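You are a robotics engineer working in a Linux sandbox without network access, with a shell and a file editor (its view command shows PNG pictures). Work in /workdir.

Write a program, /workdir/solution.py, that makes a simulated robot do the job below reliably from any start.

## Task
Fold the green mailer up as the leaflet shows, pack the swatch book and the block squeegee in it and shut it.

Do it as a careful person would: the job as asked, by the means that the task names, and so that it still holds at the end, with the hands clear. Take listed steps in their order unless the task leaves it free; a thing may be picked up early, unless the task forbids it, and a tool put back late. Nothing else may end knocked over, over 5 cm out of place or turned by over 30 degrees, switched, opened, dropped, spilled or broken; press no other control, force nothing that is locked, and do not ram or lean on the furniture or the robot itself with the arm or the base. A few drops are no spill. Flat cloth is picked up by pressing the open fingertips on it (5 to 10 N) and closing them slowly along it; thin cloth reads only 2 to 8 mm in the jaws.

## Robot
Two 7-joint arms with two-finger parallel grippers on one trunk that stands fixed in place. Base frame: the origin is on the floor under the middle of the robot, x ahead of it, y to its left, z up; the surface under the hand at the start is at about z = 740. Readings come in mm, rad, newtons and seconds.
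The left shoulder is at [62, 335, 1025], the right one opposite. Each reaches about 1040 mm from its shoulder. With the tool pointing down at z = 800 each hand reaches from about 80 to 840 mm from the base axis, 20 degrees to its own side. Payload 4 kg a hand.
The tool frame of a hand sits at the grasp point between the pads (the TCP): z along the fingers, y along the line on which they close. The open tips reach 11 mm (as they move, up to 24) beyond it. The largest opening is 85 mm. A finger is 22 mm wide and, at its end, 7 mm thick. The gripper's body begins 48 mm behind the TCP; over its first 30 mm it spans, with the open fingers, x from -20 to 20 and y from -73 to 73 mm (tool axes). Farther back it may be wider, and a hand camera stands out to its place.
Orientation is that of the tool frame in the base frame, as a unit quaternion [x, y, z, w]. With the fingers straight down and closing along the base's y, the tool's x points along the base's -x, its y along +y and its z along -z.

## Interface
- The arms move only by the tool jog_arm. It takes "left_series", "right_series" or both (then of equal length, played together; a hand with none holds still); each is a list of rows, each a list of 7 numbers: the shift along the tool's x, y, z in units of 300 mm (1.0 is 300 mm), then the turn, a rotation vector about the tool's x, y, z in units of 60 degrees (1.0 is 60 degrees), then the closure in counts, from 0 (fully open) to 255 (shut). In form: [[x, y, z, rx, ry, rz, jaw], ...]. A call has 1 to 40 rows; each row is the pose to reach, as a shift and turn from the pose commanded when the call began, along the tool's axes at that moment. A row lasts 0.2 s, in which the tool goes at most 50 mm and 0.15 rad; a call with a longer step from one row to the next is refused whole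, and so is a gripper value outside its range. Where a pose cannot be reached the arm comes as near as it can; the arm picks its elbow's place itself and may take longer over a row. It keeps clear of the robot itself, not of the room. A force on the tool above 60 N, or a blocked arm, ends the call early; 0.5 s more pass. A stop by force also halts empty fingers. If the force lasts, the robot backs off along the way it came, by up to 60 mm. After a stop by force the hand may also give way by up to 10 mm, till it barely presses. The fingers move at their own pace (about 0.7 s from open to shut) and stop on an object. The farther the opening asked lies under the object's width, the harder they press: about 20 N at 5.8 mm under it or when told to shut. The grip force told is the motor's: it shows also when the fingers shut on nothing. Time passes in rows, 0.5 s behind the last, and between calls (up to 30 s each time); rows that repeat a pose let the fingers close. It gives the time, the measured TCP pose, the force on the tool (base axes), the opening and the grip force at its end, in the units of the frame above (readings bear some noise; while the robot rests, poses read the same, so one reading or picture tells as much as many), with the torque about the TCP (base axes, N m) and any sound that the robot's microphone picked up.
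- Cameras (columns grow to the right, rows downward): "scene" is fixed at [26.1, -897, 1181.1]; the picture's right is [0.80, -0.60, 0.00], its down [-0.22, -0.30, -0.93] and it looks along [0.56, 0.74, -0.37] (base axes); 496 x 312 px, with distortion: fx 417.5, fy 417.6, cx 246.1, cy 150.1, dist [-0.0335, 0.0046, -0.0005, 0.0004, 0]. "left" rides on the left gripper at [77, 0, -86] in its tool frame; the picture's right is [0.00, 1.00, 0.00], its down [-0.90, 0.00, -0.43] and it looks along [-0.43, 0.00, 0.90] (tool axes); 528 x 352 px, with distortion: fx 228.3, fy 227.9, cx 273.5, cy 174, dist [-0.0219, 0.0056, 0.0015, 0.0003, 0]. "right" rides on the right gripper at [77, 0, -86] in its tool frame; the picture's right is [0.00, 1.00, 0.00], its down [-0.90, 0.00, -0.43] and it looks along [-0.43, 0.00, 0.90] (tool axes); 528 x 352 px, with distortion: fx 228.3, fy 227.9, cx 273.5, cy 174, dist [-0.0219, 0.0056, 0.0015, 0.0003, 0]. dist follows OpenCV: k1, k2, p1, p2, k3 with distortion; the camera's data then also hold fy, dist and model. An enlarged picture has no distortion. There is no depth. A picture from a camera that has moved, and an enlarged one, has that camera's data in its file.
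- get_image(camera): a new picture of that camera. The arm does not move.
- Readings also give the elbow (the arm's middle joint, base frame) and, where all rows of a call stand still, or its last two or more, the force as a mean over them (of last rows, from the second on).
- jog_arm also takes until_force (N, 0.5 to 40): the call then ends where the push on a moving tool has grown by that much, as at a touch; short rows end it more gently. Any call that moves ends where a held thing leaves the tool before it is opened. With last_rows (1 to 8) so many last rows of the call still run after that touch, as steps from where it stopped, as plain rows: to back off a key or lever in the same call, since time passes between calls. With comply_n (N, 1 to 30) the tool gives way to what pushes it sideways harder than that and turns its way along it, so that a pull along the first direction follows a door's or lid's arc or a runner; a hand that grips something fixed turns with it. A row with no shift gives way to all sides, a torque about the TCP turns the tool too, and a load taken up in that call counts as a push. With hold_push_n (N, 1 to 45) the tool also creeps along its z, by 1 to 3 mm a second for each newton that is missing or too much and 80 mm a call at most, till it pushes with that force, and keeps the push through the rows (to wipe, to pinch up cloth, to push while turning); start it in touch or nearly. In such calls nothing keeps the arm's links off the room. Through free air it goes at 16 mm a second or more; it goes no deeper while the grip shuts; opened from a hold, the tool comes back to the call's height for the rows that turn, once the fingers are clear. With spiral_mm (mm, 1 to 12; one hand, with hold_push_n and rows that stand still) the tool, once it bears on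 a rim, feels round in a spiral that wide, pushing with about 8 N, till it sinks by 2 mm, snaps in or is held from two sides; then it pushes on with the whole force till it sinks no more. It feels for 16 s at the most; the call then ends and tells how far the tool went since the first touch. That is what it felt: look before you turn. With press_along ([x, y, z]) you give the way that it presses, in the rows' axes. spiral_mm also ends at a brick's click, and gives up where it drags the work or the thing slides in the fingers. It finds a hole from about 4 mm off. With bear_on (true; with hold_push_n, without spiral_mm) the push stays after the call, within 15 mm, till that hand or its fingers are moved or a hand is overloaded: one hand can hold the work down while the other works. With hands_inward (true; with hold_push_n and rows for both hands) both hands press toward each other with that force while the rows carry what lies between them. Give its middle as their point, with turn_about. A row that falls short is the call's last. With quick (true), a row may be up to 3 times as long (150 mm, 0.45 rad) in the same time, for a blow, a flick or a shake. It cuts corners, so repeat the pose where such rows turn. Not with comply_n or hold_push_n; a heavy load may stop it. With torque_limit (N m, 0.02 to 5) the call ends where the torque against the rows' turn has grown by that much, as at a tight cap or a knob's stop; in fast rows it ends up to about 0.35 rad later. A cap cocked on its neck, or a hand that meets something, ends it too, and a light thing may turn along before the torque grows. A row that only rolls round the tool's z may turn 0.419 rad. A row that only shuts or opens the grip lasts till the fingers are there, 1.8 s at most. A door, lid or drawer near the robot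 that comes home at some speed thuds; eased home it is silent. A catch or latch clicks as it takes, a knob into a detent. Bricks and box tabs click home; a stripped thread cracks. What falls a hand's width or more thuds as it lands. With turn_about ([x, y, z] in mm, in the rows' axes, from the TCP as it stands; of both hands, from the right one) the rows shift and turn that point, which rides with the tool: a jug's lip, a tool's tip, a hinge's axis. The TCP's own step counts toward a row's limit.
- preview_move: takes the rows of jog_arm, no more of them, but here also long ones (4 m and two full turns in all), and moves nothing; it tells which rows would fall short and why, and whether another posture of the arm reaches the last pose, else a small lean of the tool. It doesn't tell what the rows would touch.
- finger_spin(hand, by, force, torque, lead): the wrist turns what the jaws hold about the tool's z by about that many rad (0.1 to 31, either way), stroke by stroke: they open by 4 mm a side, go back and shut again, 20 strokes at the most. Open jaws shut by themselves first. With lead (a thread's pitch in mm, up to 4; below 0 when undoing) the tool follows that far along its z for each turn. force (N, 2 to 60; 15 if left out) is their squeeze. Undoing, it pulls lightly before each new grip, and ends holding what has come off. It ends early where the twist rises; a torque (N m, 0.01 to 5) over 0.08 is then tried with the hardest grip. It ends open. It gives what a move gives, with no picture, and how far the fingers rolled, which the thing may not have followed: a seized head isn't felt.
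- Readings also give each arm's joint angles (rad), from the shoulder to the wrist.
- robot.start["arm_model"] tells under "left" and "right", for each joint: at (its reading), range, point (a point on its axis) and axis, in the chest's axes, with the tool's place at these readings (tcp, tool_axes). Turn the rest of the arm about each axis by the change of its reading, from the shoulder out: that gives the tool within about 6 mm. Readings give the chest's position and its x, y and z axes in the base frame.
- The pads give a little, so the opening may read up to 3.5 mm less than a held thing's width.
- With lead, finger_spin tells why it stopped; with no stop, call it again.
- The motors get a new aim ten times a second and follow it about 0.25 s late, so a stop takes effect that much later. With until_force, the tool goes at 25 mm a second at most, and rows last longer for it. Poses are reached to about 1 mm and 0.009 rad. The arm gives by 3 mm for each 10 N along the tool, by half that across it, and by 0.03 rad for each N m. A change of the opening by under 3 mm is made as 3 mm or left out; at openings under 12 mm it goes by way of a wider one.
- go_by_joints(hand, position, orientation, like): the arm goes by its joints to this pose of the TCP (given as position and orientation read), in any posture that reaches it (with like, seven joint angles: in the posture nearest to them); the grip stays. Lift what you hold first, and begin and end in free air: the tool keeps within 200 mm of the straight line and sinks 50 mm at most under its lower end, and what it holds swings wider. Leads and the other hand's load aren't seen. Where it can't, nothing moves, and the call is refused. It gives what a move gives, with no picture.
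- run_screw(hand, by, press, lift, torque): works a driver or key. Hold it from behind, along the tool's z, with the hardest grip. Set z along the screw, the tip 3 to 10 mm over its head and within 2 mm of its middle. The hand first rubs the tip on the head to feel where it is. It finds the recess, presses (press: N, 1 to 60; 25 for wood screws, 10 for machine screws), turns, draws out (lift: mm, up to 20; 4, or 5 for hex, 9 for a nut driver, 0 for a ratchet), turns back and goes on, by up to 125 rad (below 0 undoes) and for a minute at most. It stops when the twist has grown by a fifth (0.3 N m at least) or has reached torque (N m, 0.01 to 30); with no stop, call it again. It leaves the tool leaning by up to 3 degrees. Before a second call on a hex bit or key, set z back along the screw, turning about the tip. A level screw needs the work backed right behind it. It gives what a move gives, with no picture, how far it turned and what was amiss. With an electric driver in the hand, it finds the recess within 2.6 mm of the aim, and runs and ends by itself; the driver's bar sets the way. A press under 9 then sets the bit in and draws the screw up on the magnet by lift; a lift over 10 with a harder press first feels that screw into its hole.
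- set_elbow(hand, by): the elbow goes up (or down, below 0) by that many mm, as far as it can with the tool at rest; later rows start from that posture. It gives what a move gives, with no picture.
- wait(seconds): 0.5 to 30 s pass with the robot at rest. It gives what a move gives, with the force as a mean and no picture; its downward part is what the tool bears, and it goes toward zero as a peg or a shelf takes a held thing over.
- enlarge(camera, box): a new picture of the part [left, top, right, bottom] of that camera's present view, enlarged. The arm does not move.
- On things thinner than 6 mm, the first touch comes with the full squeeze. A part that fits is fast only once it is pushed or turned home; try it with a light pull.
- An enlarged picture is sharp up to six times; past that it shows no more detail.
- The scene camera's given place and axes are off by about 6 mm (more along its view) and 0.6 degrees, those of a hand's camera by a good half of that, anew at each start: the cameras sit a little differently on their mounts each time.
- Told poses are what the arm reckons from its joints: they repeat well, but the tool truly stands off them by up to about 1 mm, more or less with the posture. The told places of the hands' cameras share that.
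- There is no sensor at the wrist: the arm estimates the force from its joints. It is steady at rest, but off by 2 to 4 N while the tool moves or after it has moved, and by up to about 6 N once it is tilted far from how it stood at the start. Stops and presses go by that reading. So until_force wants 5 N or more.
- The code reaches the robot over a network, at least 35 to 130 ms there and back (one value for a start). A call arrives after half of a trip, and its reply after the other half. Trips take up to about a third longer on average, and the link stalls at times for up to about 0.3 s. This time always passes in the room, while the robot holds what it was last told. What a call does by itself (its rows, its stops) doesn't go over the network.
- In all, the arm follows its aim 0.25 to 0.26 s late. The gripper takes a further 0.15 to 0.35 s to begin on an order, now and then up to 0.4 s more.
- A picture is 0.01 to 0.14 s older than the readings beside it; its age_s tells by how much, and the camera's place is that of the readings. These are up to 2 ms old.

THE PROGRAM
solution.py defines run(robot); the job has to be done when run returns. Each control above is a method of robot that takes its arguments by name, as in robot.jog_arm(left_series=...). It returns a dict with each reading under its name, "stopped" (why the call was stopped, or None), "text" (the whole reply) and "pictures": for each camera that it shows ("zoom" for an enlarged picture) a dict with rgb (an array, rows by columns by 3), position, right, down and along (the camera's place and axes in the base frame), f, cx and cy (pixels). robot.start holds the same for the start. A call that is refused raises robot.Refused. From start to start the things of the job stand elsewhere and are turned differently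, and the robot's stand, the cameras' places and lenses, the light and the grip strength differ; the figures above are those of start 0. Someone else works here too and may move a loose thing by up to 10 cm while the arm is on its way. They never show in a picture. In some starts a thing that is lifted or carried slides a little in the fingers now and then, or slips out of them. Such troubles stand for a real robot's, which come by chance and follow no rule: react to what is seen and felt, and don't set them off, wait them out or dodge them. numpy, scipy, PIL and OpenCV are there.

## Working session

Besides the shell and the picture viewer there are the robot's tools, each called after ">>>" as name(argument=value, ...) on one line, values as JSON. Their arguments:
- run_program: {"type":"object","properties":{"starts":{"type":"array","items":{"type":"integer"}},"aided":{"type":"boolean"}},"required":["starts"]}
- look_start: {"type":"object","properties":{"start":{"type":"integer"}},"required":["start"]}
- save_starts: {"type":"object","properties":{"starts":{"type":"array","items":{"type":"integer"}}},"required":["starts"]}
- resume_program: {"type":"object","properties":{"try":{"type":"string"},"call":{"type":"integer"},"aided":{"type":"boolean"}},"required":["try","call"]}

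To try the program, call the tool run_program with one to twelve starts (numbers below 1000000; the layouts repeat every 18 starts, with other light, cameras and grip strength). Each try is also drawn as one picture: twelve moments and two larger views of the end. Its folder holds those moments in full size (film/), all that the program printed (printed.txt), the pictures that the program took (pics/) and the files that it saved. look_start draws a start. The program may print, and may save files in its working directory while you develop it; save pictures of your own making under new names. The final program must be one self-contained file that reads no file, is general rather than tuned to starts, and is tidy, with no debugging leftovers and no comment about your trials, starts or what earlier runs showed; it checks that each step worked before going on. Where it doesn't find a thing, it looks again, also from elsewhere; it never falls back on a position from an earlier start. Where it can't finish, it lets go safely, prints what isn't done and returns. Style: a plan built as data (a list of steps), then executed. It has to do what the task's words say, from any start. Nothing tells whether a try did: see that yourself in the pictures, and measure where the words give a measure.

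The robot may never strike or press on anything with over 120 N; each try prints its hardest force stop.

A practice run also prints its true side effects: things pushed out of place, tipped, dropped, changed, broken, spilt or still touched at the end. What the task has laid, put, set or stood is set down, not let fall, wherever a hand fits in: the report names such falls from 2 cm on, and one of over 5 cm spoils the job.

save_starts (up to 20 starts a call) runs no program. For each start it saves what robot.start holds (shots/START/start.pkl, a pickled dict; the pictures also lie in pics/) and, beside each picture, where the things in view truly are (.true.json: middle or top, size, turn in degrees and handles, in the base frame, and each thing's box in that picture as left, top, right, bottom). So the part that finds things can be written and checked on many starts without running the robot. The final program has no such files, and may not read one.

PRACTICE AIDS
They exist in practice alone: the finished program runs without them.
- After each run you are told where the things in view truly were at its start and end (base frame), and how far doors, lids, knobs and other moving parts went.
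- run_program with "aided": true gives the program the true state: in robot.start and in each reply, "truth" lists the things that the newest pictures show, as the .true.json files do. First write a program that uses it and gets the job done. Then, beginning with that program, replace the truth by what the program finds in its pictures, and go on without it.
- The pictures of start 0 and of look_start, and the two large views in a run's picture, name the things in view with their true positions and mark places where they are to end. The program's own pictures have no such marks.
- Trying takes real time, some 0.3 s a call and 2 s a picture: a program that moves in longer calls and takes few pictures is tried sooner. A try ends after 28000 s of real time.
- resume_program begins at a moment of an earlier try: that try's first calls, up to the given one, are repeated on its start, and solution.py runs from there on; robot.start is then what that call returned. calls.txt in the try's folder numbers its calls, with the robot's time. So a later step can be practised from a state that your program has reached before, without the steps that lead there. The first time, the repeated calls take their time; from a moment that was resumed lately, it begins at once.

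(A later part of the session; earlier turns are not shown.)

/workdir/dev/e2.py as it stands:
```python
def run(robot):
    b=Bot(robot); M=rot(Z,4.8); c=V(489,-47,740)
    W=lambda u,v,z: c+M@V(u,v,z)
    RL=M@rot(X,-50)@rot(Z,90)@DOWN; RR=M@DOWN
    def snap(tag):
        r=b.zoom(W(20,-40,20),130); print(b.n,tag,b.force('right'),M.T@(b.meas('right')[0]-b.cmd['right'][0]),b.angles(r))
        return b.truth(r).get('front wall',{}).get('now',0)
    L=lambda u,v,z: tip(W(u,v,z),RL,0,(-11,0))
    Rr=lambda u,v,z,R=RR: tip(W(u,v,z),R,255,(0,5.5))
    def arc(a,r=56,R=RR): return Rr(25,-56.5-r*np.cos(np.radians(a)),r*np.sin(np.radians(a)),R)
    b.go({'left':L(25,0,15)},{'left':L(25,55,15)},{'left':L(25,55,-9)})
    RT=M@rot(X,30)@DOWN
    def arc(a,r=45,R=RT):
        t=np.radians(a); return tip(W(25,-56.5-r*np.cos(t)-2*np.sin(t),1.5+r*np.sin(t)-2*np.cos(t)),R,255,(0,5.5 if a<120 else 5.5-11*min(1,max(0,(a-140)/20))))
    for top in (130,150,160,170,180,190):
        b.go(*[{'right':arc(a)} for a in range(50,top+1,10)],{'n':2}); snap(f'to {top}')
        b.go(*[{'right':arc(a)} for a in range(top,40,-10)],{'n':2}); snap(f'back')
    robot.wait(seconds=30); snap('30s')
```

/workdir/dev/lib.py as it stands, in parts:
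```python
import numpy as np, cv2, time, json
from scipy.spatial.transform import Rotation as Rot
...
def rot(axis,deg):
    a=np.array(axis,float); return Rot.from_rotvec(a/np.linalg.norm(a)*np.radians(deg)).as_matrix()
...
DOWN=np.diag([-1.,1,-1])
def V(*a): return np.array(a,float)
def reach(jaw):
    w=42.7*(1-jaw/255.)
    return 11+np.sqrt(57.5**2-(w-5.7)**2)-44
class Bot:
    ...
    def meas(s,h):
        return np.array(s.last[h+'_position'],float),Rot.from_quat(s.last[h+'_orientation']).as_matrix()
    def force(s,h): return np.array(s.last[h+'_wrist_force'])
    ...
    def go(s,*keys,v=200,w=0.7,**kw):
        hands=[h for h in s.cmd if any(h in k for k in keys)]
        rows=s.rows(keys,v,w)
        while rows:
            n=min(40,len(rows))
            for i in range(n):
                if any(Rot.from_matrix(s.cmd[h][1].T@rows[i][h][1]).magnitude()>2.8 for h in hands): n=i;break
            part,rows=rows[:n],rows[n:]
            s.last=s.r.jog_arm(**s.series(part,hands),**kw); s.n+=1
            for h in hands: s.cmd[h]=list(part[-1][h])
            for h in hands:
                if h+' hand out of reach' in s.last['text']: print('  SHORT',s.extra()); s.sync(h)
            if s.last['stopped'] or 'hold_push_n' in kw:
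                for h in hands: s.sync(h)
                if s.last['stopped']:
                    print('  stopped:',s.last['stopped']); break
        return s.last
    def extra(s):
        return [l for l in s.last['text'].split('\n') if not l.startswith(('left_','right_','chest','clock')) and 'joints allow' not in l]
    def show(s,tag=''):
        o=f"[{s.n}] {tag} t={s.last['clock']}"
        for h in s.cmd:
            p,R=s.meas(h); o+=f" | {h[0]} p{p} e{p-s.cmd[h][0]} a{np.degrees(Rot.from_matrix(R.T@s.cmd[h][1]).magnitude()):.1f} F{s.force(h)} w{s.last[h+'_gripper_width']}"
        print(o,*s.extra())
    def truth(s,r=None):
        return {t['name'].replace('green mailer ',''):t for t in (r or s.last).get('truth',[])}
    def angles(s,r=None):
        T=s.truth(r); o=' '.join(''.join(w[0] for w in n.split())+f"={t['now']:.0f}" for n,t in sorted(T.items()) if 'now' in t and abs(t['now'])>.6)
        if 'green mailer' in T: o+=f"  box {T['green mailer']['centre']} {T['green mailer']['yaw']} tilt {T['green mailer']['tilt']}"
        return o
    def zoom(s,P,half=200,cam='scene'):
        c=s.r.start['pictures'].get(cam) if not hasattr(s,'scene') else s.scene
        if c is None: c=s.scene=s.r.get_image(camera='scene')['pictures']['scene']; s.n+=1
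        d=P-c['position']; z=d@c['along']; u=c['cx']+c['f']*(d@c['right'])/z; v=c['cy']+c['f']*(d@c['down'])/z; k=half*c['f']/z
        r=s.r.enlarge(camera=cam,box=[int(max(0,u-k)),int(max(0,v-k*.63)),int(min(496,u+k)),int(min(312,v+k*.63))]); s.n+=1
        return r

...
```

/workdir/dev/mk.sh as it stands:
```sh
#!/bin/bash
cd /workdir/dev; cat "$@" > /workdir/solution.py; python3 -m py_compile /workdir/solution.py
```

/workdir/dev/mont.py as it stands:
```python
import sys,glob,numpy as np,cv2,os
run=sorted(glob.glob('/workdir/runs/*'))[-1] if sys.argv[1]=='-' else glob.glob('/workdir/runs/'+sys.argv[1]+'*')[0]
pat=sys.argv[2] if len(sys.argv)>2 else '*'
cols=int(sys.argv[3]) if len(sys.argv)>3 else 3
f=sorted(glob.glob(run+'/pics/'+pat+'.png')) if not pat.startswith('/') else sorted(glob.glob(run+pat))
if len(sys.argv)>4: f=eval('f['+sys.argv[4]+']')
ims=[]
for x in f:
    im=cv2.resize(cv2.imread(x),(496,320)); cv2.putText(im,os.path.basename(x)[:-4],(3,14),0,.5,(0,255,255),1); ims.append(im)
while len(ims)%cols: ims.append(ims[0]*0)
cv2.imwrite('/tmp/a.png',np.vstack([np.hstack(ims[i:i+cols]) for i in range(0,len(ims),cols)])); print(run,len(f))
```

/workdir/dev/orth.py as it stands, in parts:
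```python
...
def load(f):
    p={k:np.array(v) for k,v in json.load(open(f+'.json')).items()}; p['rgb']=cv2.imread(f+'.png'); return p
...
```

>>> resume_program(try="008_start17", call=31, aided=true)

```text
start 17: the program ran to its end; ended at 124 s after 28 calls; force stops 0; side effects: mailer is still touched; picture: runs/009_start17/film.png
truly, at the start (base frame, mm): green mailer middle [489.0, -51.0, 741.0], turned 4.0 degrees; swatch book middle [388.0, 311.0, 749.0], turned -108.0 degrees; green mailer inside top [488.0, -47.0, 743.0], turned 4.0 degrees; block squeegee middle [587.0, -277.0, 748.0], turned -56.0 degrees; green mailer front wall middle [495.0, -137.0, 741.0], turned to 0.0 degrees (shut 90.0, open 0.0); green mailer right front ear middle [609.0, -128.0, 741.0], turned to -0.0 degrees (shut 90.0, open 0.0); green mailer left front ear middle [380.0, -144.0, 741.0], turned to -0.0 degrees (shut 90.0, open 0.0); green mailer tuck flap middle [470.0, 203.0, 741.0], turned to -0.0 degrees (shut 90.0, open 0.0); green mailer lid middle [476.0, 121.0, 741.0], turned to -0.0 degrees (shut 90.0, open 0.0); green mailer left lid wing middle [372.0, 115.0, 741.0], turned to 0.0 degrees (shut 90.0, open 0.0); green mailer right outer wall middle [612.0, -42.0, 741.0], turned to -0.0 degrees (shut 90.0, open 0.0); green mailer left outer wall middle [365.0, -60.0, 741.0], turned to -0.0 degrees (shut 90.0, open 0.0); green mailer back wall middle [482.0, 36.0, 741.0], turned to -0.0 degrees (shut 90.0, open 0.0); green mailer left back ear middle [368.0, 27.0, 741.0], turned to 0.0 degrees (shut 90.0, open 0.0); green mailer right lid wing middle [580.0, 130.0, 741.0], turned to 0.0 degrees (shut 90.0, open 0.0); green mailer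 right wall top middle [646.0, -39.0, 741.0], turned to 0.0 degrees (shut 90.0, open 0.0)
truly, at the end (base frame, mm): green mailer middle [487.0, 48.0, 742.0], turned 2.0 degrees; swatch book middle [381.0, 321.0, 749.0], turned -115.0 degrees; green mailer inside top [486.0, 52.0, 743.0], turned 2.0 degrees; block squeegee middle [587.0, -277.0, 748.0], turned -56.0 degrees; green mailer front wall middle [489.0, -30.0, 762.0], turned to 44.0 degrees (shut 90.0, open 0.0); green mailer right front ear middle [604.0, -25.0, 762.0], turned to 0.0 degrees (shut 90.0, open 0.0); green mailer right outer wall middle [610.0, 53.0, 742.0], turned to 0.0 degrees (shut 90.0, open 0.0); green mailer back wall middle [483.0, 135.0, 742.0], turned to -0.0 degrees (shut 90.0, open 0.0); green mailer left front ear middle [374.0, -33.0, 762.0], turned to -0.0 degrees (shut 90.0, open 0.0); green mailer right wall top middle [644.0, 54.0, 742.0], turned to 0.0 degrees (shut 90.0, open 0.0); green mailer left outer wall middle [363.0, 44.0, 742.0], turned to 0.0 degrees (shut 90.0, open 0.0); green mailer right back ear middle [598.0, 138.0, 742.0], turned to 0.3 degrees (shut 90.0, open 0.0); green mailer right inner wall middle [678.0, 55.0, 742.0], turned to -0.0 degrees (shut 90.0, open 0.0); green mailer left wall top middle [329.0, 43.0, 742.0], turned to -0.0 degrees (shut 90.0, open 0.0); green mailer left back ear middle [369.0, 130.0, 742.0], turned to 0.1 degrees (shut 90.0, open 0.0); green mailer lid middle [480.0, 221.0, 741.0], turned to 0.0 degrees (shut 90.0, open 0.0)
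truly, parts that move: green mailer front wall turns from 90 (shut) to 0 (open) degrees: 0 at the start, 0 to 103.8 on the way, 44 at the end; green mailer right front ear turns from 90 (shut) to 0 (open) degrees: -0 at the start, -0 to -0 on the way, 0 at the end; green mailer left front ear turns from 90 (shut) to 0 (open) degrees: -0 at the start, -0 to -0 on the way, -0 at the end; green mailer tuck flap turns from 90 (shut) to 0 (open) degrees: -0 at the start, -0 to -0 on the way, -0 at the end; green mailer lid turns from 90 (shut) to 0 (open) degrees: -0 at the start, -0.1 to -0 on the way, 0 at the end; green mailer left lid wing turns from 90 (shut) to 0 (open) degrees: 0 at the start, 0 to 0 on the way, 0 at the end; green mailer right outer wall turns from 90 (shut) to 0 (open) degrees: -0 at the start, -0 to 0.6 on the way, 0 at the end; green mailer left outer wall turns from 90 (shut) to 0 (open) degrees: -0 at the start, -0 to 0.5 on the way, 0 at the end
  stopped: stopped in row 4 (left hand): the held thing left the tool; the commanded pose is now the measured one
4 to 130 [-1.  -2.5  1.3] [0.3 0.2 0.1] fw=44  box [487.0, 24.0, 741.0] 3.0 tilt 0
6 back [-2.1 -0.9 -0.2] [-0.2 -0.  -0.3] fw=44  box [487.0, 24.0, 741.0] 3.0 tilt 0
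8 to 150 [-1.8 -2.1 -0.2] [-0.5 -0.1 -0.4] fw=34  box [486.0, 48.0, 742.0] 2.0 tilt 0
10 back [-2.8 -0.3 -0.8] [ 0.2 -0.2 -0.3] fw=40  box [486.0, 48.0, 742.0] 2.0 tilt 0
12 to 160 [-3.  -1.3 -0.3] [ 0.6 -0.1 -0.4] fw=44  box [486.0, 48.0, 742.0] 2.0 tilt 0
14 back [-2.  -1.3 -1.1] [-0.1  0.1 -0.3] fw=44  box [486.0, 48.0, 742.0] 2.0 tilt 0
16 to 170 [-1.7 -1.3 -1.4] [ 0.2  0.4 -0.5] fw=44  box [486.0, 48.0, 742.0] 2.0 tilt 0
18 back [-3.2  0.6  1.5] [ 0.3 -0.1 -0.5] fw=44  box [486.0, 48.0, 742.0] 2.0 tilt 0
20 to 180 [-3.1 -0.8 -1.2] [ 0.1  0.2 -0. ] fw=44  box [486.0, 48.0, 742.0] 2.0 tilt 0
22 back [-2.4 -0.9  0.6] [-0.1  0.2 -0.6] fw=44  box [486.0, 48.0, 742.0] 2.0 tilt 0
24 to 190 [-3.1 -1.9  5.9] [-0.1  0.2  3.4] fw=44  box [486.0, 48.0, 742.0] 2.0 tilt 0
26 back [-3.1  1.  -1.2] [-0.  -0.2  0.1] fw=44  box [487.0, 48.0, 742.0] 2.0 tilt 0
27 30s [-3.1  1.  -1.2] [-0.  -0.2  0.1] fw=44  box [487.0, 48.0, 742.0] 2.0 tilt 0
```

```bash
cd /workdir/dev; python3 mont.py - '*zoom' 3 -7:-1
```

```text
/workdir/runs/009_start17 6
```

View /tmp/a.png

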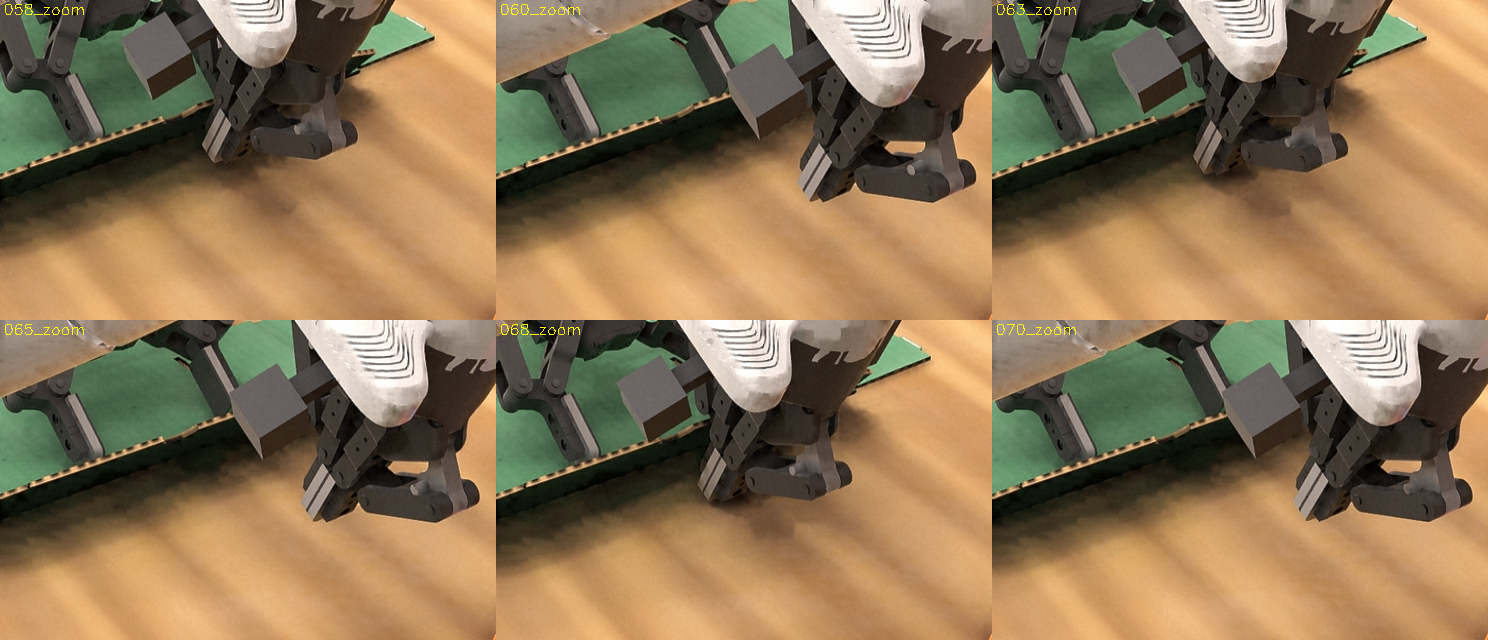

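```bash
cd /workdir/dev; python3 - <<'E'
s=open('lib.py').read()
s=s.replace("""                if s.last['stopped']:
                    print('  stopped:',s.last['stopped']); break
""","""                if s.last['stopped']:
                    print('  stopped:',s.last['stopped'][:70])
                    if 'left the tool' in s.last['stopped']:
                        k=int(re.search(r'row (\\d+)',s.last['stopped']).group(1))
                        rem=part[max(0,k-1):]+rows
                        rows=s.rows([{h:rem[0][h] for h in hands}],v,w)+rem[1:]
                        continue
                    break
""").replace("import numpy as np, cv2, time, json","import numpy as np, cv2, time, json, re")
open('lib.py','w').write(s)
E
./mk.sh lib.py e2.py
```

```text
(no output)
```

>>> resume_program(try="008_start17", call=31, aided=true)

```text
start 17: the program ran to its end; ended at 124 s after 29 calls; force stops 0; side effects: mailer is still touched; picture: runs/010_start17/film.png
truly, at the start (base frame, mm): green mailer middle [489.0, -51.0, 741.0], turned 4.0 degrees; swatch book middle [388.0, 311.0, 749.0], turned -108.0 degrees; green mailer inside top [488.0, -47.0, 743.0], turned 4.0 degrees; block squeegee middle [587.0, -277.0, 748.0], turned -56.0 degrees; green mailer front wall middle [495.0, -137.0, 741.0], turned to 0.0 degrees (shut 90.0, open 0.0); green mailer right front ear middle [609.0, -128.0, 741.0], turned to -0.0 degrees (shut 90.0, open 0.0); green mailer left front ear middle [380.0, -144.0, 741.0], turned to -0.0 degrees (shut 90.0, open 0.0); green mailer tuck flap middle [470.0, 203.0, 741.0], turned to -0.0 degrees (shut 90.0, open 0.0); green mailer lid middle [476.0, 121.0, 741.0], turned to -0.0 degrees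 (shut 90.0, open 0.0); green mailer left lid wing middle [372.0, 115.0, 741.0], turned to 0.0 degrees (shut 90.0, open 0.0); green mailer right outer wall middle [612.0, -42.0, 741.0], turned to -0.0 degrees (shut 90.0, open 0.0); green mailer left outer wall middle [365.0, -60.0, 741.0], turned to -0.0 degrees (shut 90.0, open 0.0); green mailer back wall middle [482.0, 36.0, 741.0], turned to -0.0 degrees (shut 90.0, open 0.0); green mailer left back ear middle [368.0, 27.0, 741.0], turned to 0.0 degrees (shut 90.0, open 0.0); green mailer right lid wing middle [580.0, 130.0, 741.0], turned to 0.0 degrees (shut 90.0, open 0.0); green mailer right wall top middle [646.0, -39.0, 741.0], turned to 0.0 degrees (shut 90.0, open 0.0)
truly, at the end (base frame, mm): green mailer middle [487.0, -28.0, 741.0], turned 6.0 degrees; swatch book middle [388.0, 311.0, 749.0], turned -108.0 degrees; green mailer inside top [487.0, -24.0, 743.0], turned 6.0 degrees; block squeegee middle [587.0, -277.0, 748.0], turned -56.0 degrees; green mailer back wall middle [479.0, 59.0, 741.0], turned to 0.0 degrees (shut 90.0, open 0.0); green mailer front wall middle [493.0, -85.0, 772.0], turned to 88.6 degrees (shut 90.0, open 0.0); green mailer right front ear middle [604.0, -89.0, 770.0], turned to -36.1 degrees (shut 90.0, open 0.0); green mailer right back ear middle [593.0, 69.0, 742.0], turned to 0.3 degrees (shut 90.0, open 0.0); green mailer right outer wall middle [611.0, -16.0, 742.0], turned to 0.1 degrees (shut 90.0, open 0.0); green mailer right wall top middle [644.0, -13.0, 742.0], turned to -0.0 degrees (shut 90.0, open 0.0); green mailer lid middle [470.0, 144.0, 742.0], turned to -0.0 degrees (shut 90.0, open 0.0); green mailer left front ear middle [385.0, -110.0, 770.0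], turned to -36.1 degrees (shut 90.0, open 0.0); green mailer left back ear middle [365.0, 46.0, 742.0], turned to 0.1 degrees (shut 90.0, open 0.0); green mailer left outer wall middle [364.0, -40.0, 742.0], turned to 0.0 degrees (shut 90.0, open 0.0); green mailer right lid wing middle [574.0, 155.0, 742.0], turned to 0.0 degrees (shut 90.0, open 0.0); green mailer right inner wall middle [677.0, -9.0, 742.0], turned to -0.0 degrees (shut 90.0, open 0.0)
truly, parts that move: green mailer front wall turns from 90 (shut) to 0 (open) degrees: 0 at the start, 0 to 160.5 on the way, 88.6 at the end; green mailer right front ear turns from 90 (shut) to 0 (open) degrees: -0 at the start, -75 to -0 on the way, -36.1 at the end; green mailer left front ear turns from 90 (shut) to 0 (open) degrees: -0 at the start, -75 to -0 on the way, -36.1 at the end; green mailer tuck flap turns from 90 (shut) to 0 (open) degrees: -0 at the start, -0 to -0 on the way, -0 at the end; green mailer lid turns from 90 (shut) to 0 (open) degrees: -0 at the start, -0.1 to -0 on the way, -0 at the end; green mailer left lid wing turns from 90 (shut) to 0 (open) degrees: 0 at the start, 0 to 0 on the way, 0 at the end; green mailer right outer wall turns from 90 (shut) to 0 (open) degrees: -0 at the start, -0 to 0.6 on the way, 0.1 at the end; green mailer left outer wall turns from 90 (shut) to 0 (open) degrees: -0 at the start, -0 to 0.5 on the way, 0 at the end
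  stopped: stopped in row 4 (left hand): the held thing left the tool; the comman
5 to 130 [-0.1 -3.8  1.6] [-0.1 -1.5  1. ] fw=102  box [487.0, -29.0, 741.0] 6.0 tilt 0
7 back [-1.9  1.8 -1.1] [-0.2 -0.4  0.2] fw=55  box [487.0, -29.0, 741.0] 6.0 tilt 0
9 to 150 [-0.7 -5.1  1.4] [ 0.6 -1.9  0.9] fw=128  box [487.0, -28.0, 741.0] 6.0 tilt 0
11 back [-2.2 -0.4 -1.6] [-0.1  0.1  0.2] fw=66  box [487.0, -28.0, 741.0] 6.0 tilt 0
13 to 160 [ -2.9 -10.4   4.1] [-0.1 -5.7  0.8] fw=138 lfe=-6 rfe=-6  box [487.0, -28.0, 741.0] 6.0 tilt 0
15 back [-1.3 -0.2 -0.5] [-0.1 -0.   0.4] fw=73 lfe=-1 rfe=-1  box [487.0, -28.0, 741.0] 6.0 tilt 0
17 to 170 [ -4.2 -13.6  14.1] [ 0.2 -5.7  5.9] fw=144 lfe=-18 rfe=-18  box [487.0, -28.0, 741.0] 6.0 tilt 0
19 back [-1.9 -1.   0.5] [-0.2  0.5 -0. ] fw=78 lfe=-6 rfe=-6  box [487.0, -28.0, 741.0] 6.0 tilt 0
21 to 180 [ -9.1 -15.3  24.4] [-0.1 -4.8 11.3] fw=149 lfe=-32 rfe=-32  box [487.0, -28.0, 741.0] 6.0 tilt 0
23 back [-1.7 -0.9 -0.5] [ 0.3 -0.2 -0.4] fw=83 lfe=-18 rfe=-18  box [487.0, -28.0, 741.0] 6.0 tilt 0
25 to 190 [-7.7 -9.9 28.4] [ 0.1 -0.8 14.1] fw=160 lfe=-75 rfe=-75  box [487.0, -28.0, 741.0] 6.0 tilt 0
27 back [-1.4 -0.6 -0.2] [ 0.1 -0.3 -0.2] fw=89 lfe=-36 rfe=-36  box [487.0, -28.0, 741.0] 6.0 tilt 0
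28 30s [-1.4 -0.6 -0.2] [ 0.1 -0.3 -0.2] fw=89 lfe=-36 rfe=-36  box [487.0, -28.0, 741.0] 6.0 tilt 0
```

```bash
cd /workdir/dev; python3 mont.py - '*zoom' 3 -7:-1
```

```text
/workdir/runs/010_start17 6
```

View /tmp/a.png

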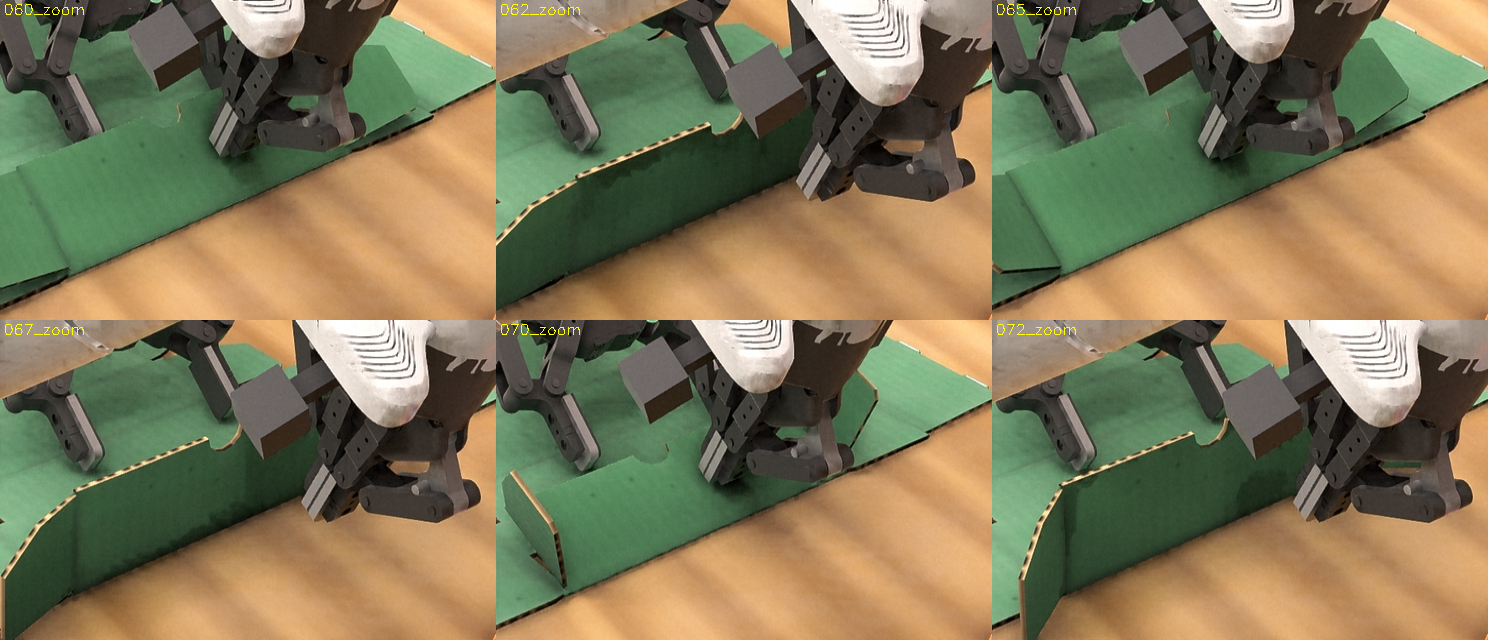

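```bash
cd /workdir/dev
cat > model.py <<'E'
import numpy as np, cv2, pickle
from scipy.spatial.transform import Rotation as Rot
from lib import rot,X,Y,Z,DOWN,V,reach
from scipy.spatial import cKDTree
AM=pickle.load(open('/workdir/shots/0/start.pkl','rb'))['arm_model']
CH=V(0,0,1025)
def fk(h,q):
    m=AM[h]; R=np.eye(3); t=np.zeros(3); pts=[]; axs=[]
    for i in range(7):
        p=V(*m['point'][i]); a=V(*m['axis'][i]); pts.append(R@p+t+CH); axs.append(R@a)
        r=Rot.from_rotvec(a*(q[i]-m['at'][i])).as_matrix(); t=t+R@(p-r@p); R=R@r
    return R@V(*m['tcp'])+t+CH,R@np.array(m['tool_axes']).T,np.array(pts),np.array(axs)
def ik(h,p,R,q,it=40,free7=False):
    q=np.array(q); lim=np.array(AM[h]['range'])
    if free7: lim[6]=[-9,9]
    for k in range(it):
        P,Q,pts,ax=fk(h,q); e=np.r_[(p-P)/300,Rot.from_matrix(R@Q.T).as_rotvec()]
        J=np.vstack([np.cross(ax,P-pts).T/300,ax.T]); Ji=J.T@np.linalg.inv(J@J.T+1e-4*np.eye(6))
        g=np.cross(ax,pts[3]-pts)[:,2]*(np.arange(7)<3)/1500
        g+=np.clip(lim[:,0]+.25-q,0,9)*1.5-np.clip(q-lim[:,1]+.25,0,9)*1.5
        d=Ji@e+(np.eye(7)-Ji@J)@g*(k<it-4); d*=min(1,.3/np.abs(d).max()); q=np.clip(q+d,lim[:,0],lim[:,1])
    P,Q,pts,ax=fk(h,q)
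    return q,np.linalg.norm(p-P)+300*Rot.from_matrix(R@Q.T).magnitude(),pts
def boxpts(lo,hi,s=2.5):
    g=[np.linspace(a,b,max(2,int((b-a)/s)+2)) for a,b in zip(lo,hi)]; G=np.stack(np.meshgrid(*g,indexing='ij'),-1); m=np.ones(G.shape[:3],bool); m[1:-1,1:-1,1:-1]=0; return G[m]
def link(a,b,r,hx,s=3):
    a,b=V(*a),V(*b); L=np.linalg.norm(b-a); d=(b-a)/L; n=V(-d[1],d[0])
    B=boxpts((-hx,-r*.7,-r),(hx,L+r*.7,r),s); yz=a+B[:,1:2]*d+B[:,2:3]*n; return np.c_[B[:,0],yz]
def cyl(r,z0,z1,s=5):
    a=np.linspace(0,2*np.pi,int(2*np.pi*r/s)); z=np.linspace(z0,z1,int((z1-z0)/s)+2); A,Zz=np.meshgrid(a,z); return np.c_[r*np.cos(A.ravel()),r*np.sin(A.ravel()),Zz.ravel()]
_c={}
def grip(jaw):
    jaw=int(round(jaw/5)*5)
    if jaw in _c: return _c[jaw]
    w=42.7*(1-jaw/255); t=reach(jaw); an=np.arctan2(37,44)-np.arcsin((w-5.7)/57.5)
    cp=(30.6+31.5*np.cos(an)+4.1*np.sin(an),-83.5+31.5*np.sin(an)-4.1*np.cos(an))
    P={}
    f=np.vstack([boxpts((-11,w,t-37.5),(11,w+6,t),1.8),boxpts((-7.5,w+6,t-40),(7.5,w+12.5,t-7),2)])
    l=np.vstack([link((w+7.5,t-44),(w+25.5,t-51),6,13.5),link((13.2,-77.5),(w+7.5,t-44),6,19),link((30.6,-83.5),cp,6,13.5),link(cp,(w+25.5,t-51),6,13.5)])
    P['f+']=f;P['f-']=f*[1,-1,1];P['link']=np.vstack([l,l*[1,-1,1]])
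    P['body']=np.vstack([boxpts((-15,-20,-85),(15,20,-48),4),boxpts((-30,-43,-100),(30,43,-80),4),cyl(37.5,-145,-90),boxpts((-59,-12,-125),(-34,12,-85),4)])
    c=boxpts((-12,-12,-12),(12,12,12),3)@rot(Y,-25.4).T+V(81,0,-102)
    P['cam']=np.vstack([c,boxpts((36,-5,-125),(70,5,-105),4),boxpts((30,-45,-177),(75,45,-145),5)])
    P['wrist']=cyl(45,-350,-145,8)
    _c[jaw]=P; return P
def mir(p): return [(-a,b) for a,b in p][::-1]
EAR=[(89.9,59),(136,59),(140.5,63),(140.5,100),(117,113),(89.9,114.5)]
WING=[(82,119),(91,121),(100,126),(115,140),(131.5,165),(131.5,201),(82,218)]
PAN={'base':(None,None,None,[(-93.3,-56.5),(93.3,-56.5),(93.3,56.5),(-93.3,56.5)]),
 'fw':('base',(0,-56.5),-X,[(-89.9,-116.5),(89.9,-116.5),(89.9,-56.5),(-89.9,-56.5)]),
 'bw':('base',(0,56.5),X,[(-89.9,56.5),(89.9,56.5),(89.9,117.7),(-89.9,117.7)]),
 'l':('bw',(0,117.7),X,[(-82,117.7),(82,117.7),(82,227.2),(-82,227.2)]),
 'tf':('l',(0,227.2),X,[(-80,227.2),(80,227.2),(80,262),(74,275),(61,281),(-61,281),(-74,275),(-80,262)])}
for s,n in ((1,'r'),(-1,'l')):
    f=(lambda p:p) if s>0 else mir
    PAN[n+'fe']=('fw',(s*89.9,0),-s*Y,f([(a,-b) for a,b in EAR][::-1]))
    PAN[n+'be']=('bw',(s*89.9,0),-s*Y,f(EAR))
    PAN[n+'lw']=('l',(s*82,0),-s*Y,f(WING))
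    PAN[n+'ow']=('base',(s*93.3,0),-s*Y,f([(93.3,-57),(154.3,-57),(154.3,57),(93.3,57)]))
    PAN[n+'wt']=(n+'ow',(s*154.3,0),-s*Y,f([(154.3,-54),(161.2,-54),(161.2,54),(154.3,54)]))
    PAN[n+'iw']=(n+'wt',(s*161.2,0),-s*Y,f([(161.2,-53),(218.5,-50),(218.5,50),(161.2,53)]))
def panels(a):
    T={'base':(np.eye(3),V(0,0,1.5))}
    for n,(par,p,ax,poly) in PAN.items():
        if par is None: continue
        R,t=T[par]; r=rot(ax,a.get(n,0)); p=V(*p,0); T[n]=(R@r,t+R@(p-r@p))
    return T
def pdist(P,n,T):
    R,t=T[n]; q=(P-t)@R; poly=np.array(PAN[n][3]); e=np.roll(poly,-1,0)-poly; nr=np.c_[e[:,1],-e[:,0]]; nr/=np.linalg.norm(nr,axis=1)[:,None]
    d=(q[:,:2]@nr.T-(poly*nr).sum(1)).max(1); dz=np.abs(q[:,2])-1.5
    return np.hypot(np.maximum(d,0),np.maximum(dz,0))+np.minimum(np.maximum(d,dz),0)
def clear(pose,a,thr=6):
    p,R,j=pose; T=panels(a); o={}
    for k,G in grip(j).items():
        P=G@R.T+p
        if P[:,2].min()<thr: o[k+':table']=round(P[:,2].min(),1)
        for n in PAN:
            d=pdist(P,n,T).min()
            if d<thr: o[k+':'+n]=round(d,1)
    return {k:float(v) for k,v in o.items()}
def cloud(pose): return np.vstack(list(grip(pose[2]).values()))@pose[1].T+pose[0]
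def hh(a,b): return cKDTree(cloud(a)[::3]).query(cloud(b)[::3])[0].min()
def draw(poses,a,az=-60,el=25,sc=1.1,size=(480,400),c=V(0,0,70)):
    R=(rot(Z,az+90)@rot(X,90-el)).T; T=panels(a); Ps=[];Cs=[]
    for n in PAN:
        poly=np.array(PAN[n][3]); g=np.stack(np.meshgrid(np.arange(poly[:,0].min(),poly[:,0].max(),1.),np.arange(poly[:,1].min(),poly[:,1].max(),1.)),-1).reshape(-1,2)
        P=np.c_[g,g[:,0]*0]@T[n][0].T+T[n][1]; P=P[pdist(P,n,T)<=0]; Ps.append(P); s=.45+.55*abs(T[n][0][:,2]@V(.3,.5,.81)); Cs.append(np.tile(V(90,200,90)*s,(len(P),1)))
    for po in poses:
        for k,G in grip(po[2]).items():
            Ps.append(G@po[1].T+po[0]); Cs.append(np.tile({'f+':V(0,0,220),'f-':V(220,80,0),'cam':V(200,0,200),'link':V(60,60,60)}.get(k,V(130,130,130)),(len(G),1)))
    P=(np.vstack(Ps)-c)@R.T; C=np.vstack(Cs); o=np.argsort(P[:,2]); im=np.full((size[1],size[0],3),245,'uint8')
    u=(P[o,0]*sc+size[0]/2).astype(int); v=(size[1]/2-P[o,1]*sc).astype(int); m=(u>0)&(v>0)&(u<size[0]-2)&(v<size[1]-2)
    uu=(u[m][:,None]+[0,1,0,1]).ravel(); vv=(v[m][:,None]+[0,0,1,1]).ravel(); im[vv,uu]=np.repeat(C[o][m],4,0)
    return im
E
cat > t1.py <<'E'
from model import *
q0=AM['left']['at']
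for P in (V(400,0,760),V(480,0,760),V(560,0,760),V(480,-100,760),V(480,150,760),V(480,300,760)):
    print(P)
    for az in range(0,360,45):
        o=[]
        q=q0
        for ln in (0,15,30,45,60,75,90):
            R=rot(Z,az)@rot(Y,ln)@rot(Z,-az+135)@DOWN
            q,e,pts=ik('left',P+V(0,0,max(0,ln-45)*1.5),R,q,25,True); o.append('%4d'%np.degrees(q[5]) if e<1 else '   -')
        print('   lean toward az',str(az).rjust(3),''.join(o))
E
python3 t1.py
```

```text
[400.   0. 760.]
   lean toward az   0   35  54  74  94 113   -   -
   lean toward az  45   35  39  49  62  78  92 103
   lean toward az  90   35  19   4  -5  -3   4  17
   lean toward az 135   35   8 -23 -59   -   --108
   lean toward az 180   35  17   2  -7  -9   1  12
   lean toward az 225   35  36  44  58  74  89 102
   lean toward az 270   35  53  72  92 111   -   -
   lean toward az 315   35  59  83 108   -   -   -
[480.   0. 760.]
   lean toward az   0   43  64  87 112   -   -   -
   lean toward az  45   43  49  60  73  88 102 107
   lean toward az  90   43  30  21  27  53  73  89
   lean toward az 135   43  16 -13 -45 -76-103-108
   lean toward az 180   43  22   4  -9 -25 -66 -89
   lean toward az 225   43  41  47  58  73  87 100
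   lean toward az 270   43  60  79  99   -   -   -
   lean toward az 315   43  69  96   -   -   -   -
[560.   0. 760.]
   lean toward az   0   53  77 112   -   -   -   -
   lean toward az  45   53  61  73  87 102   -   -
   lean toward az  90   53  40  34  39  56  73  88
   lean toward az 135   53  26  -2 -31 -61 -87-104
   lean toward az 180   53  30   9  -8 -24 -64 -88
   lean toward az 225   53  48  51  60  73  86  98
   lean toward az 270   53  69  89   -   -   -   -
   lean toward az 315   53  81   -   -   -   -   -
[ 480. -100.  760.]
   lean toward az   0   53  74 100   -   -   -   -
   lean toward az  45   53  56  63  74  87  99 106
   lean toward az  90   53  35  22  14  43  69  87
   lean toward az 135   53  25  -4 -35 -63 -90-111
   lean toward az 180   53  34  20  10   8  39  79
   lean toward az 225   53  55  62  73  87  99 106
   lean toward az 270   53  74 100   -   -   -   -
   lean toward az 315   53  82   -   -   -   -   -
[480. 150. 760.]
   lean toward az   0   33  56  78 100   -   -   -
   lean toward az  45   33  45  60  76  93 105 112
   lean toward az  90   33  27  28  42  61  77  91
   lean toward az 135   33   9 -17 -47 -76 -97-103
   lean toward az 180   33   8 -18 -51 -78 -97-103
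   lean toward az 225   33  25  23  33  55  74  89
   lean toward az 270   33  44  59  75  92 105 112
   lean toward az 315   33  55  77 100   -   -   -
[480. 300. 760.]
   lean toward az   0   29  52  74  96   -   -   -
   lean toward az  45   29  46  64  83 101 114   -
   lean toward az  90   29  31  40  54  71  86  99
   lean toward az 135   29  10  -7 -18 -38 -71 -89
   lean toward az 180   29   1 -32   -   -   -   -
   lean toward az 225   29  12   0  -5   0   9  21
   lean toward az 270   29  32  42  57  74  89 102
   lean toward az 315   29  47  66  85 105   -   -
```

```bash
cd /workdir/dev; cat >> lib.py <<'E'
def ori(lean_az,lean,cam_az):
    return rot(Z,lean_az)@rot(Y,lean)@rot(Z,cam_az-lean_az+180)@DOWN
class Fr:
    def __init__(s,b,c,yaw): s.b=b; s.set(c,yaw)
    def set(s,c,yaw): s.c=V(c[0],c[1],740); s.M=rot(Z,yaw); s.yaw=yaw
    def W(s,u,v,z): return s.c+s.M@V(u,v,z)
    def tip(s,P,R,jaw=255,off=(0,0)): return tip(s.W(*P),s.M@R,jaw,off)
    def low(s,P,R,jaw=255):
        "pose whose lowest tip edge is at P"
        off=[-11*np.clip(R[2,0]*20,-1,1),-(5.5 if jaw==255 else 0)*np.clip(R[2,1]*20,-1,1)]
        return s.tip(P,R,jaw,off)
    def snap(s,tag,P=(0,0,50),half=190,h=None):
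        b=s.b; r=b.zoom(s.W(*P),half); print(b.n,tag,*[f"{k[0]}F{s.M.T@b.force(k)} e{s.M.T@(b.meas(k)[0]-b.cmd[k][0])}" for k in ([h] if h else [])],b.angles(r),*b.extra())
        return b.truth(r)
E
cat > e2.py <<'E'
def run(robot):
    b=Bot(robot); f=Fr(b,(489,-51),4.2)
    RH=ori(-90,45,90); RV=ori(90,0,180); RW=ori(90,45,180)
    H=lambda v,z: f.low((0,v,z),RH,0)
    b.go({'left':f.tip((0,290,120),RV),'right':H(170,120)})
    b.go({'left':f.tip((0,290,10),RV),'right':H(170,10)})
    b.go({'left':f.tip((0,290,-1),RV),'right':H(170,-11)},{'n':2}); b.show('down')
    def arc(a,r): return f.tip((0,227.2+r*np.cos(np.radians(a))+5.5,r*np.sin(np.radians(a))-(a==0)),RV)
    b.go({'left':arc(0,46)},{'n':2},v=30); f.snap('edge',(0,200,30),h='left')
    b.go(*[{'left':arc(a,46+a*.04)} for a in range(4,61,4)]); f.snap('60',(0,200,30),h='left')
    b.go({'left':arc(60,70)},{'left':arc(30,90)}); f.snap('free',(0,200,30),h='left')
    b.go({'right':H(170,20)},{'right':H(-25,20)},{'right':H(-25,-11)})
    b.go({'left':f.low((0,300,20),RW)},{'left':f.low((0,290,2),RW)},{'left':f.low((0,262,2),RW)}); f.snap('under',(0,150,50),h='left')
    for v,z in ((245,30),(225,60),(195,90),(160,115),(120,130),(80,135),(40,125)):
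        b.go({'left':f.low((0,v,z),RW)},v=80); f.snap(f'{v},{z}',(0,120,90),230,h='left')
    b.go({'left':f.low((0,220,125),RW)},v=80); f.snap(f'free',(0,120,90),230,h='left')
E
./mk.sh lib.py e2.py
```

```text
(no output)
```

>>> run_program(starts=[17], aided=true)

```text
start 17: the program ran to its end; ended at 28 s after 28 calls; force stops 0; side effects: mailer is still touched; picture: runs/011_start17/film.png
truly, at the start (base frame, mm): green mailer middle [489.0, -51.0, 741.0], turned 4.0 degrees; swatch book middle [388.0, 311.0, 749.0], turned -108.0 degrees; green mailer inside top [488.0, -47.0, 743.0], turned 4.0 degrees; block squeegee middle [587.0, -277.0, 748.0], turned -56.0 degrees; green mailer front wall middle [495.0, -137.0, 741.0], turned to 0.0 degrees (shut 90.0, open 0.0); green mailer right front ear middle [609.0, -128.0, 741.0], turned to -0.0 degrees (shut 90.0, open 0.0); green mailer left front ear middle [380.0, -144.0, 741.0], turned to -0.0 degrees (shut 90.0, open 0.0); green mailer tuck flap middle [470.0, 203.0, 741.0], turned to -0.0 degrees (shut 90.0, open 0.0); green mailer lid middle [476.0, 121.0, 741.0], turned to -0.0 degrees (shut 90.0, open 0.0); green mailer left lid wing middle [372.0, 115.0, 741.0], turned to 0.0 degrees (shut 90.0, open 0.0); green mailer right outer wall middle [612.0, -42.0, 741.0], turned to -0.0 degrees (shut 90.0, open 0.0); green mailer left outer wall middle [365.0, -60.0, 741.0], turned to -0.0 degrees (shut 90.0, open 0.0); green mailer back wall middle [482.0, 36.0, 741.0], turned to -0.0 degrees (shut 90.0, open 0.0); green mailer left back ear middle [368.0, 27.0, 741.0], turned to 0.0 degrees (shut 90.0, open 0.0); green mailer right lid wing middle [580.0, 130.0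, 741.0], turned to 0.0 degrees (shut 90.0, open 0.0); green mailer right wall top middle [646.0, -39.0, 741.0], turned to 0.0 degrees (shut 90.0, open 0.0)
truly, at the end (base frame, mm): green mailer middle [489.0, -51.0, 741.0], turned 4.0 degrees; swatch book middle [388.0, 311.0, 749.0], turned -108.0 degrees; green mailer inside top [488.0, -47.0, 743.0], turned 4.0 degrees; block squeegee middle [587.0, -277.0, 748.0], turned -56.0 degrees; green mailer tuck flap middle [476.0, 128.0, 877.0], turned to 24.9 degrees (shut 90.0, open 0.0); green mailer front wall middle [495.0, -137.0, 742.0], turned to 0.9 degrees (shut 90.0, open 0.0); green mailer back wall middle [482.0, 35.0, 750.0], turned to 16.0 degrees (shut 90.0, open 0.0); green mailer lid middle [478.0, 94.0, 804.0], turned to 41.0 degrees (shut 90.0, open 0.0); green mailer right outer wall middle [612.0, -42.0, 742.0], turned to 0.4 degrees (shut 90.0, open 0.0); green mailer right front ear middle [609.0, -128.0, 742.0], turned to -0.0 degrees (shut 90.0, open 0.0); green mailer left outer wall middle [365.0, -60.0, 742.0], turned to 0.1 degrees (shut 90.0, open 0.0); green mailer left front ear middle [380.0, -144.0, 742.0], turned to 0.0 degrees (shut 90.0, open 0.0); green mailer right lid wing middle [582.0, 102.0, 805.0], turned to 0.1 degrees (shut 90.0, open 0.0); green mailer right back ear middle [597.0, 42.0, 750.0], turned to 0.1 degrees (shut 90.0, open 0.0); green mailer right wall top middle [646.0, -39.0, 742.0], turned to -0.0 degrees (shut 90.0, open 0.0); green mailer left lid wing middle [374.0, 87.0, 805.0], turned to 0.2 degrees (shut 90.0, open 0.0)
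truly, parts that move: green mailer front wall turns from 90 (shut) to 0 (open) degrees: 0 at the start, 0 to 0.9 on the way, 0.9 at the end; green mailer right front ear turns from 90 (shut) to 0 (open) degrees: -0 at the start, -0 to -0 on the way, -0 at the end; green mailer left front ear turns from 90 (shut) to 0 (open) degrees: -0 at the start, -0 to -0 on the way, 0 at the end; green mailer tuck flap turns from 90 (shut) to 0 (open) degrees: -0 at the start, -0 to 55.1 on the way, 24.9 at the end; green mailer lid turns from 90 (shut) to 0 (open) degrees: -0 at the start, -0.1 to 85.9 on the way, 41 at the end; green mailer left lid wing turns from 90 (shut) to 0 (open) degrees: 0 at the start, 0 to 0.2 on the way, 0.2 at the end; green mailer right outer wall turns from 90 (shut) to 0 (open) degrees: -0 at the start, -0 to 0.4 on the way, 0.4 at the end; green mailer left outer wall turns from 90 (shut) to 0 (open) degrees: -0 at the start, -0 to 0.1 on the way, 0.1 at the end
[3] down t=5.3 | l p[467.4 237.6 764.1] e[-0.4 -0.6  0.9] a0.2 F[-0.8 -0.2  3.1] w0.0 | r p[477.5 118.4 757.6] e[ 0.9 -0.1 13. ] a0.3 F[-4.7 -7.2 22.7] w85.6
5 edge lF[-1.1 12.8  4.1] e[-0.3  8.   0.6]   box [489.0, -51.0, 742.0] 4.0 tilt 0
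7 60 lF[-0.9 10.4  7.3] e[-0.5  6.4  2.3] tf=55  box [489.0, -51.0, 742.0] 4.0 tilt 0
9 free lF[ 0.2 -0.1  0. ] e[ 1.1 -0.3 -0.1] tf=24  box [489.0, -51.0, 742.0] 4.0 tilt 0
12 under lF[1.2 3.2 1.2] e[ 1.   0.1 -0.1] bw=2 fw=1 l=3 tf=27  box [489.0, -51.0, 741.0] 4.0 tilt 0
14 245,30 lF[0.6 7.8 2.4] e[0.5 1.8 1.1] bw=5 fw=1 l=8 tf=38  box [489.0, -51.0, 741.0] 4.0 tilt 0
16 225,60 lF[1.6 7.9 3.5] e[1.  2.2 0.8] bw=12 fw=1 l=15 tf=40  box [489.0, -51.0, 741.0] 4.0 tilt 0
18 195,90 lF[1.  5.8 2.5] e[0.6 0.9 0.4] bw=16 fw=1 l=33 tf=28  box [489.0, -51.0, 741.0] 4.0 tilt 0
20 160,115 lF[1.6 3.5 1.4] e[ 0.   0.2 -0. ] bw=21 fw=1 l=48 tf=27  box [489.0, -51.0, 741.0] 4.0 tilt 0
22 120,130 lF[-0.3  2.7  1. ] e[ 0.4 -0.2  0.2] bw=28 fw=1 l=61 tf=25  box [489.0, -51.0, 741.0] 4.0 tilt 0
24 80,135 lF[2.2 3.2 2.8] e[ 0.5 -0.   0.7] bw=38 fw=1 l=69 tf=25  box [489.0, -51.0, 741.0] 4.0 tilt 0
26 40,125 lF[1.2 3.8 2.2] e[-0.  -0.1  0.3] bw=42 fw=1 l=86 tf=25  box [489.0, -51.0, 741.0] 4.0 tilt 0
28 free lF[-0.7  0.9  2.7] e[ 1.  -0.4  0.7] bw=16 fw=1 l=41 tf=25  box [489.0, -51.0, 741.0] 4.0 tilt 0
```

```bash
cd /workdir/dev; python3 mont.py - '*zoom' 3 1:13:2
```

```text
/workdir/runs/011_start17 6
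```

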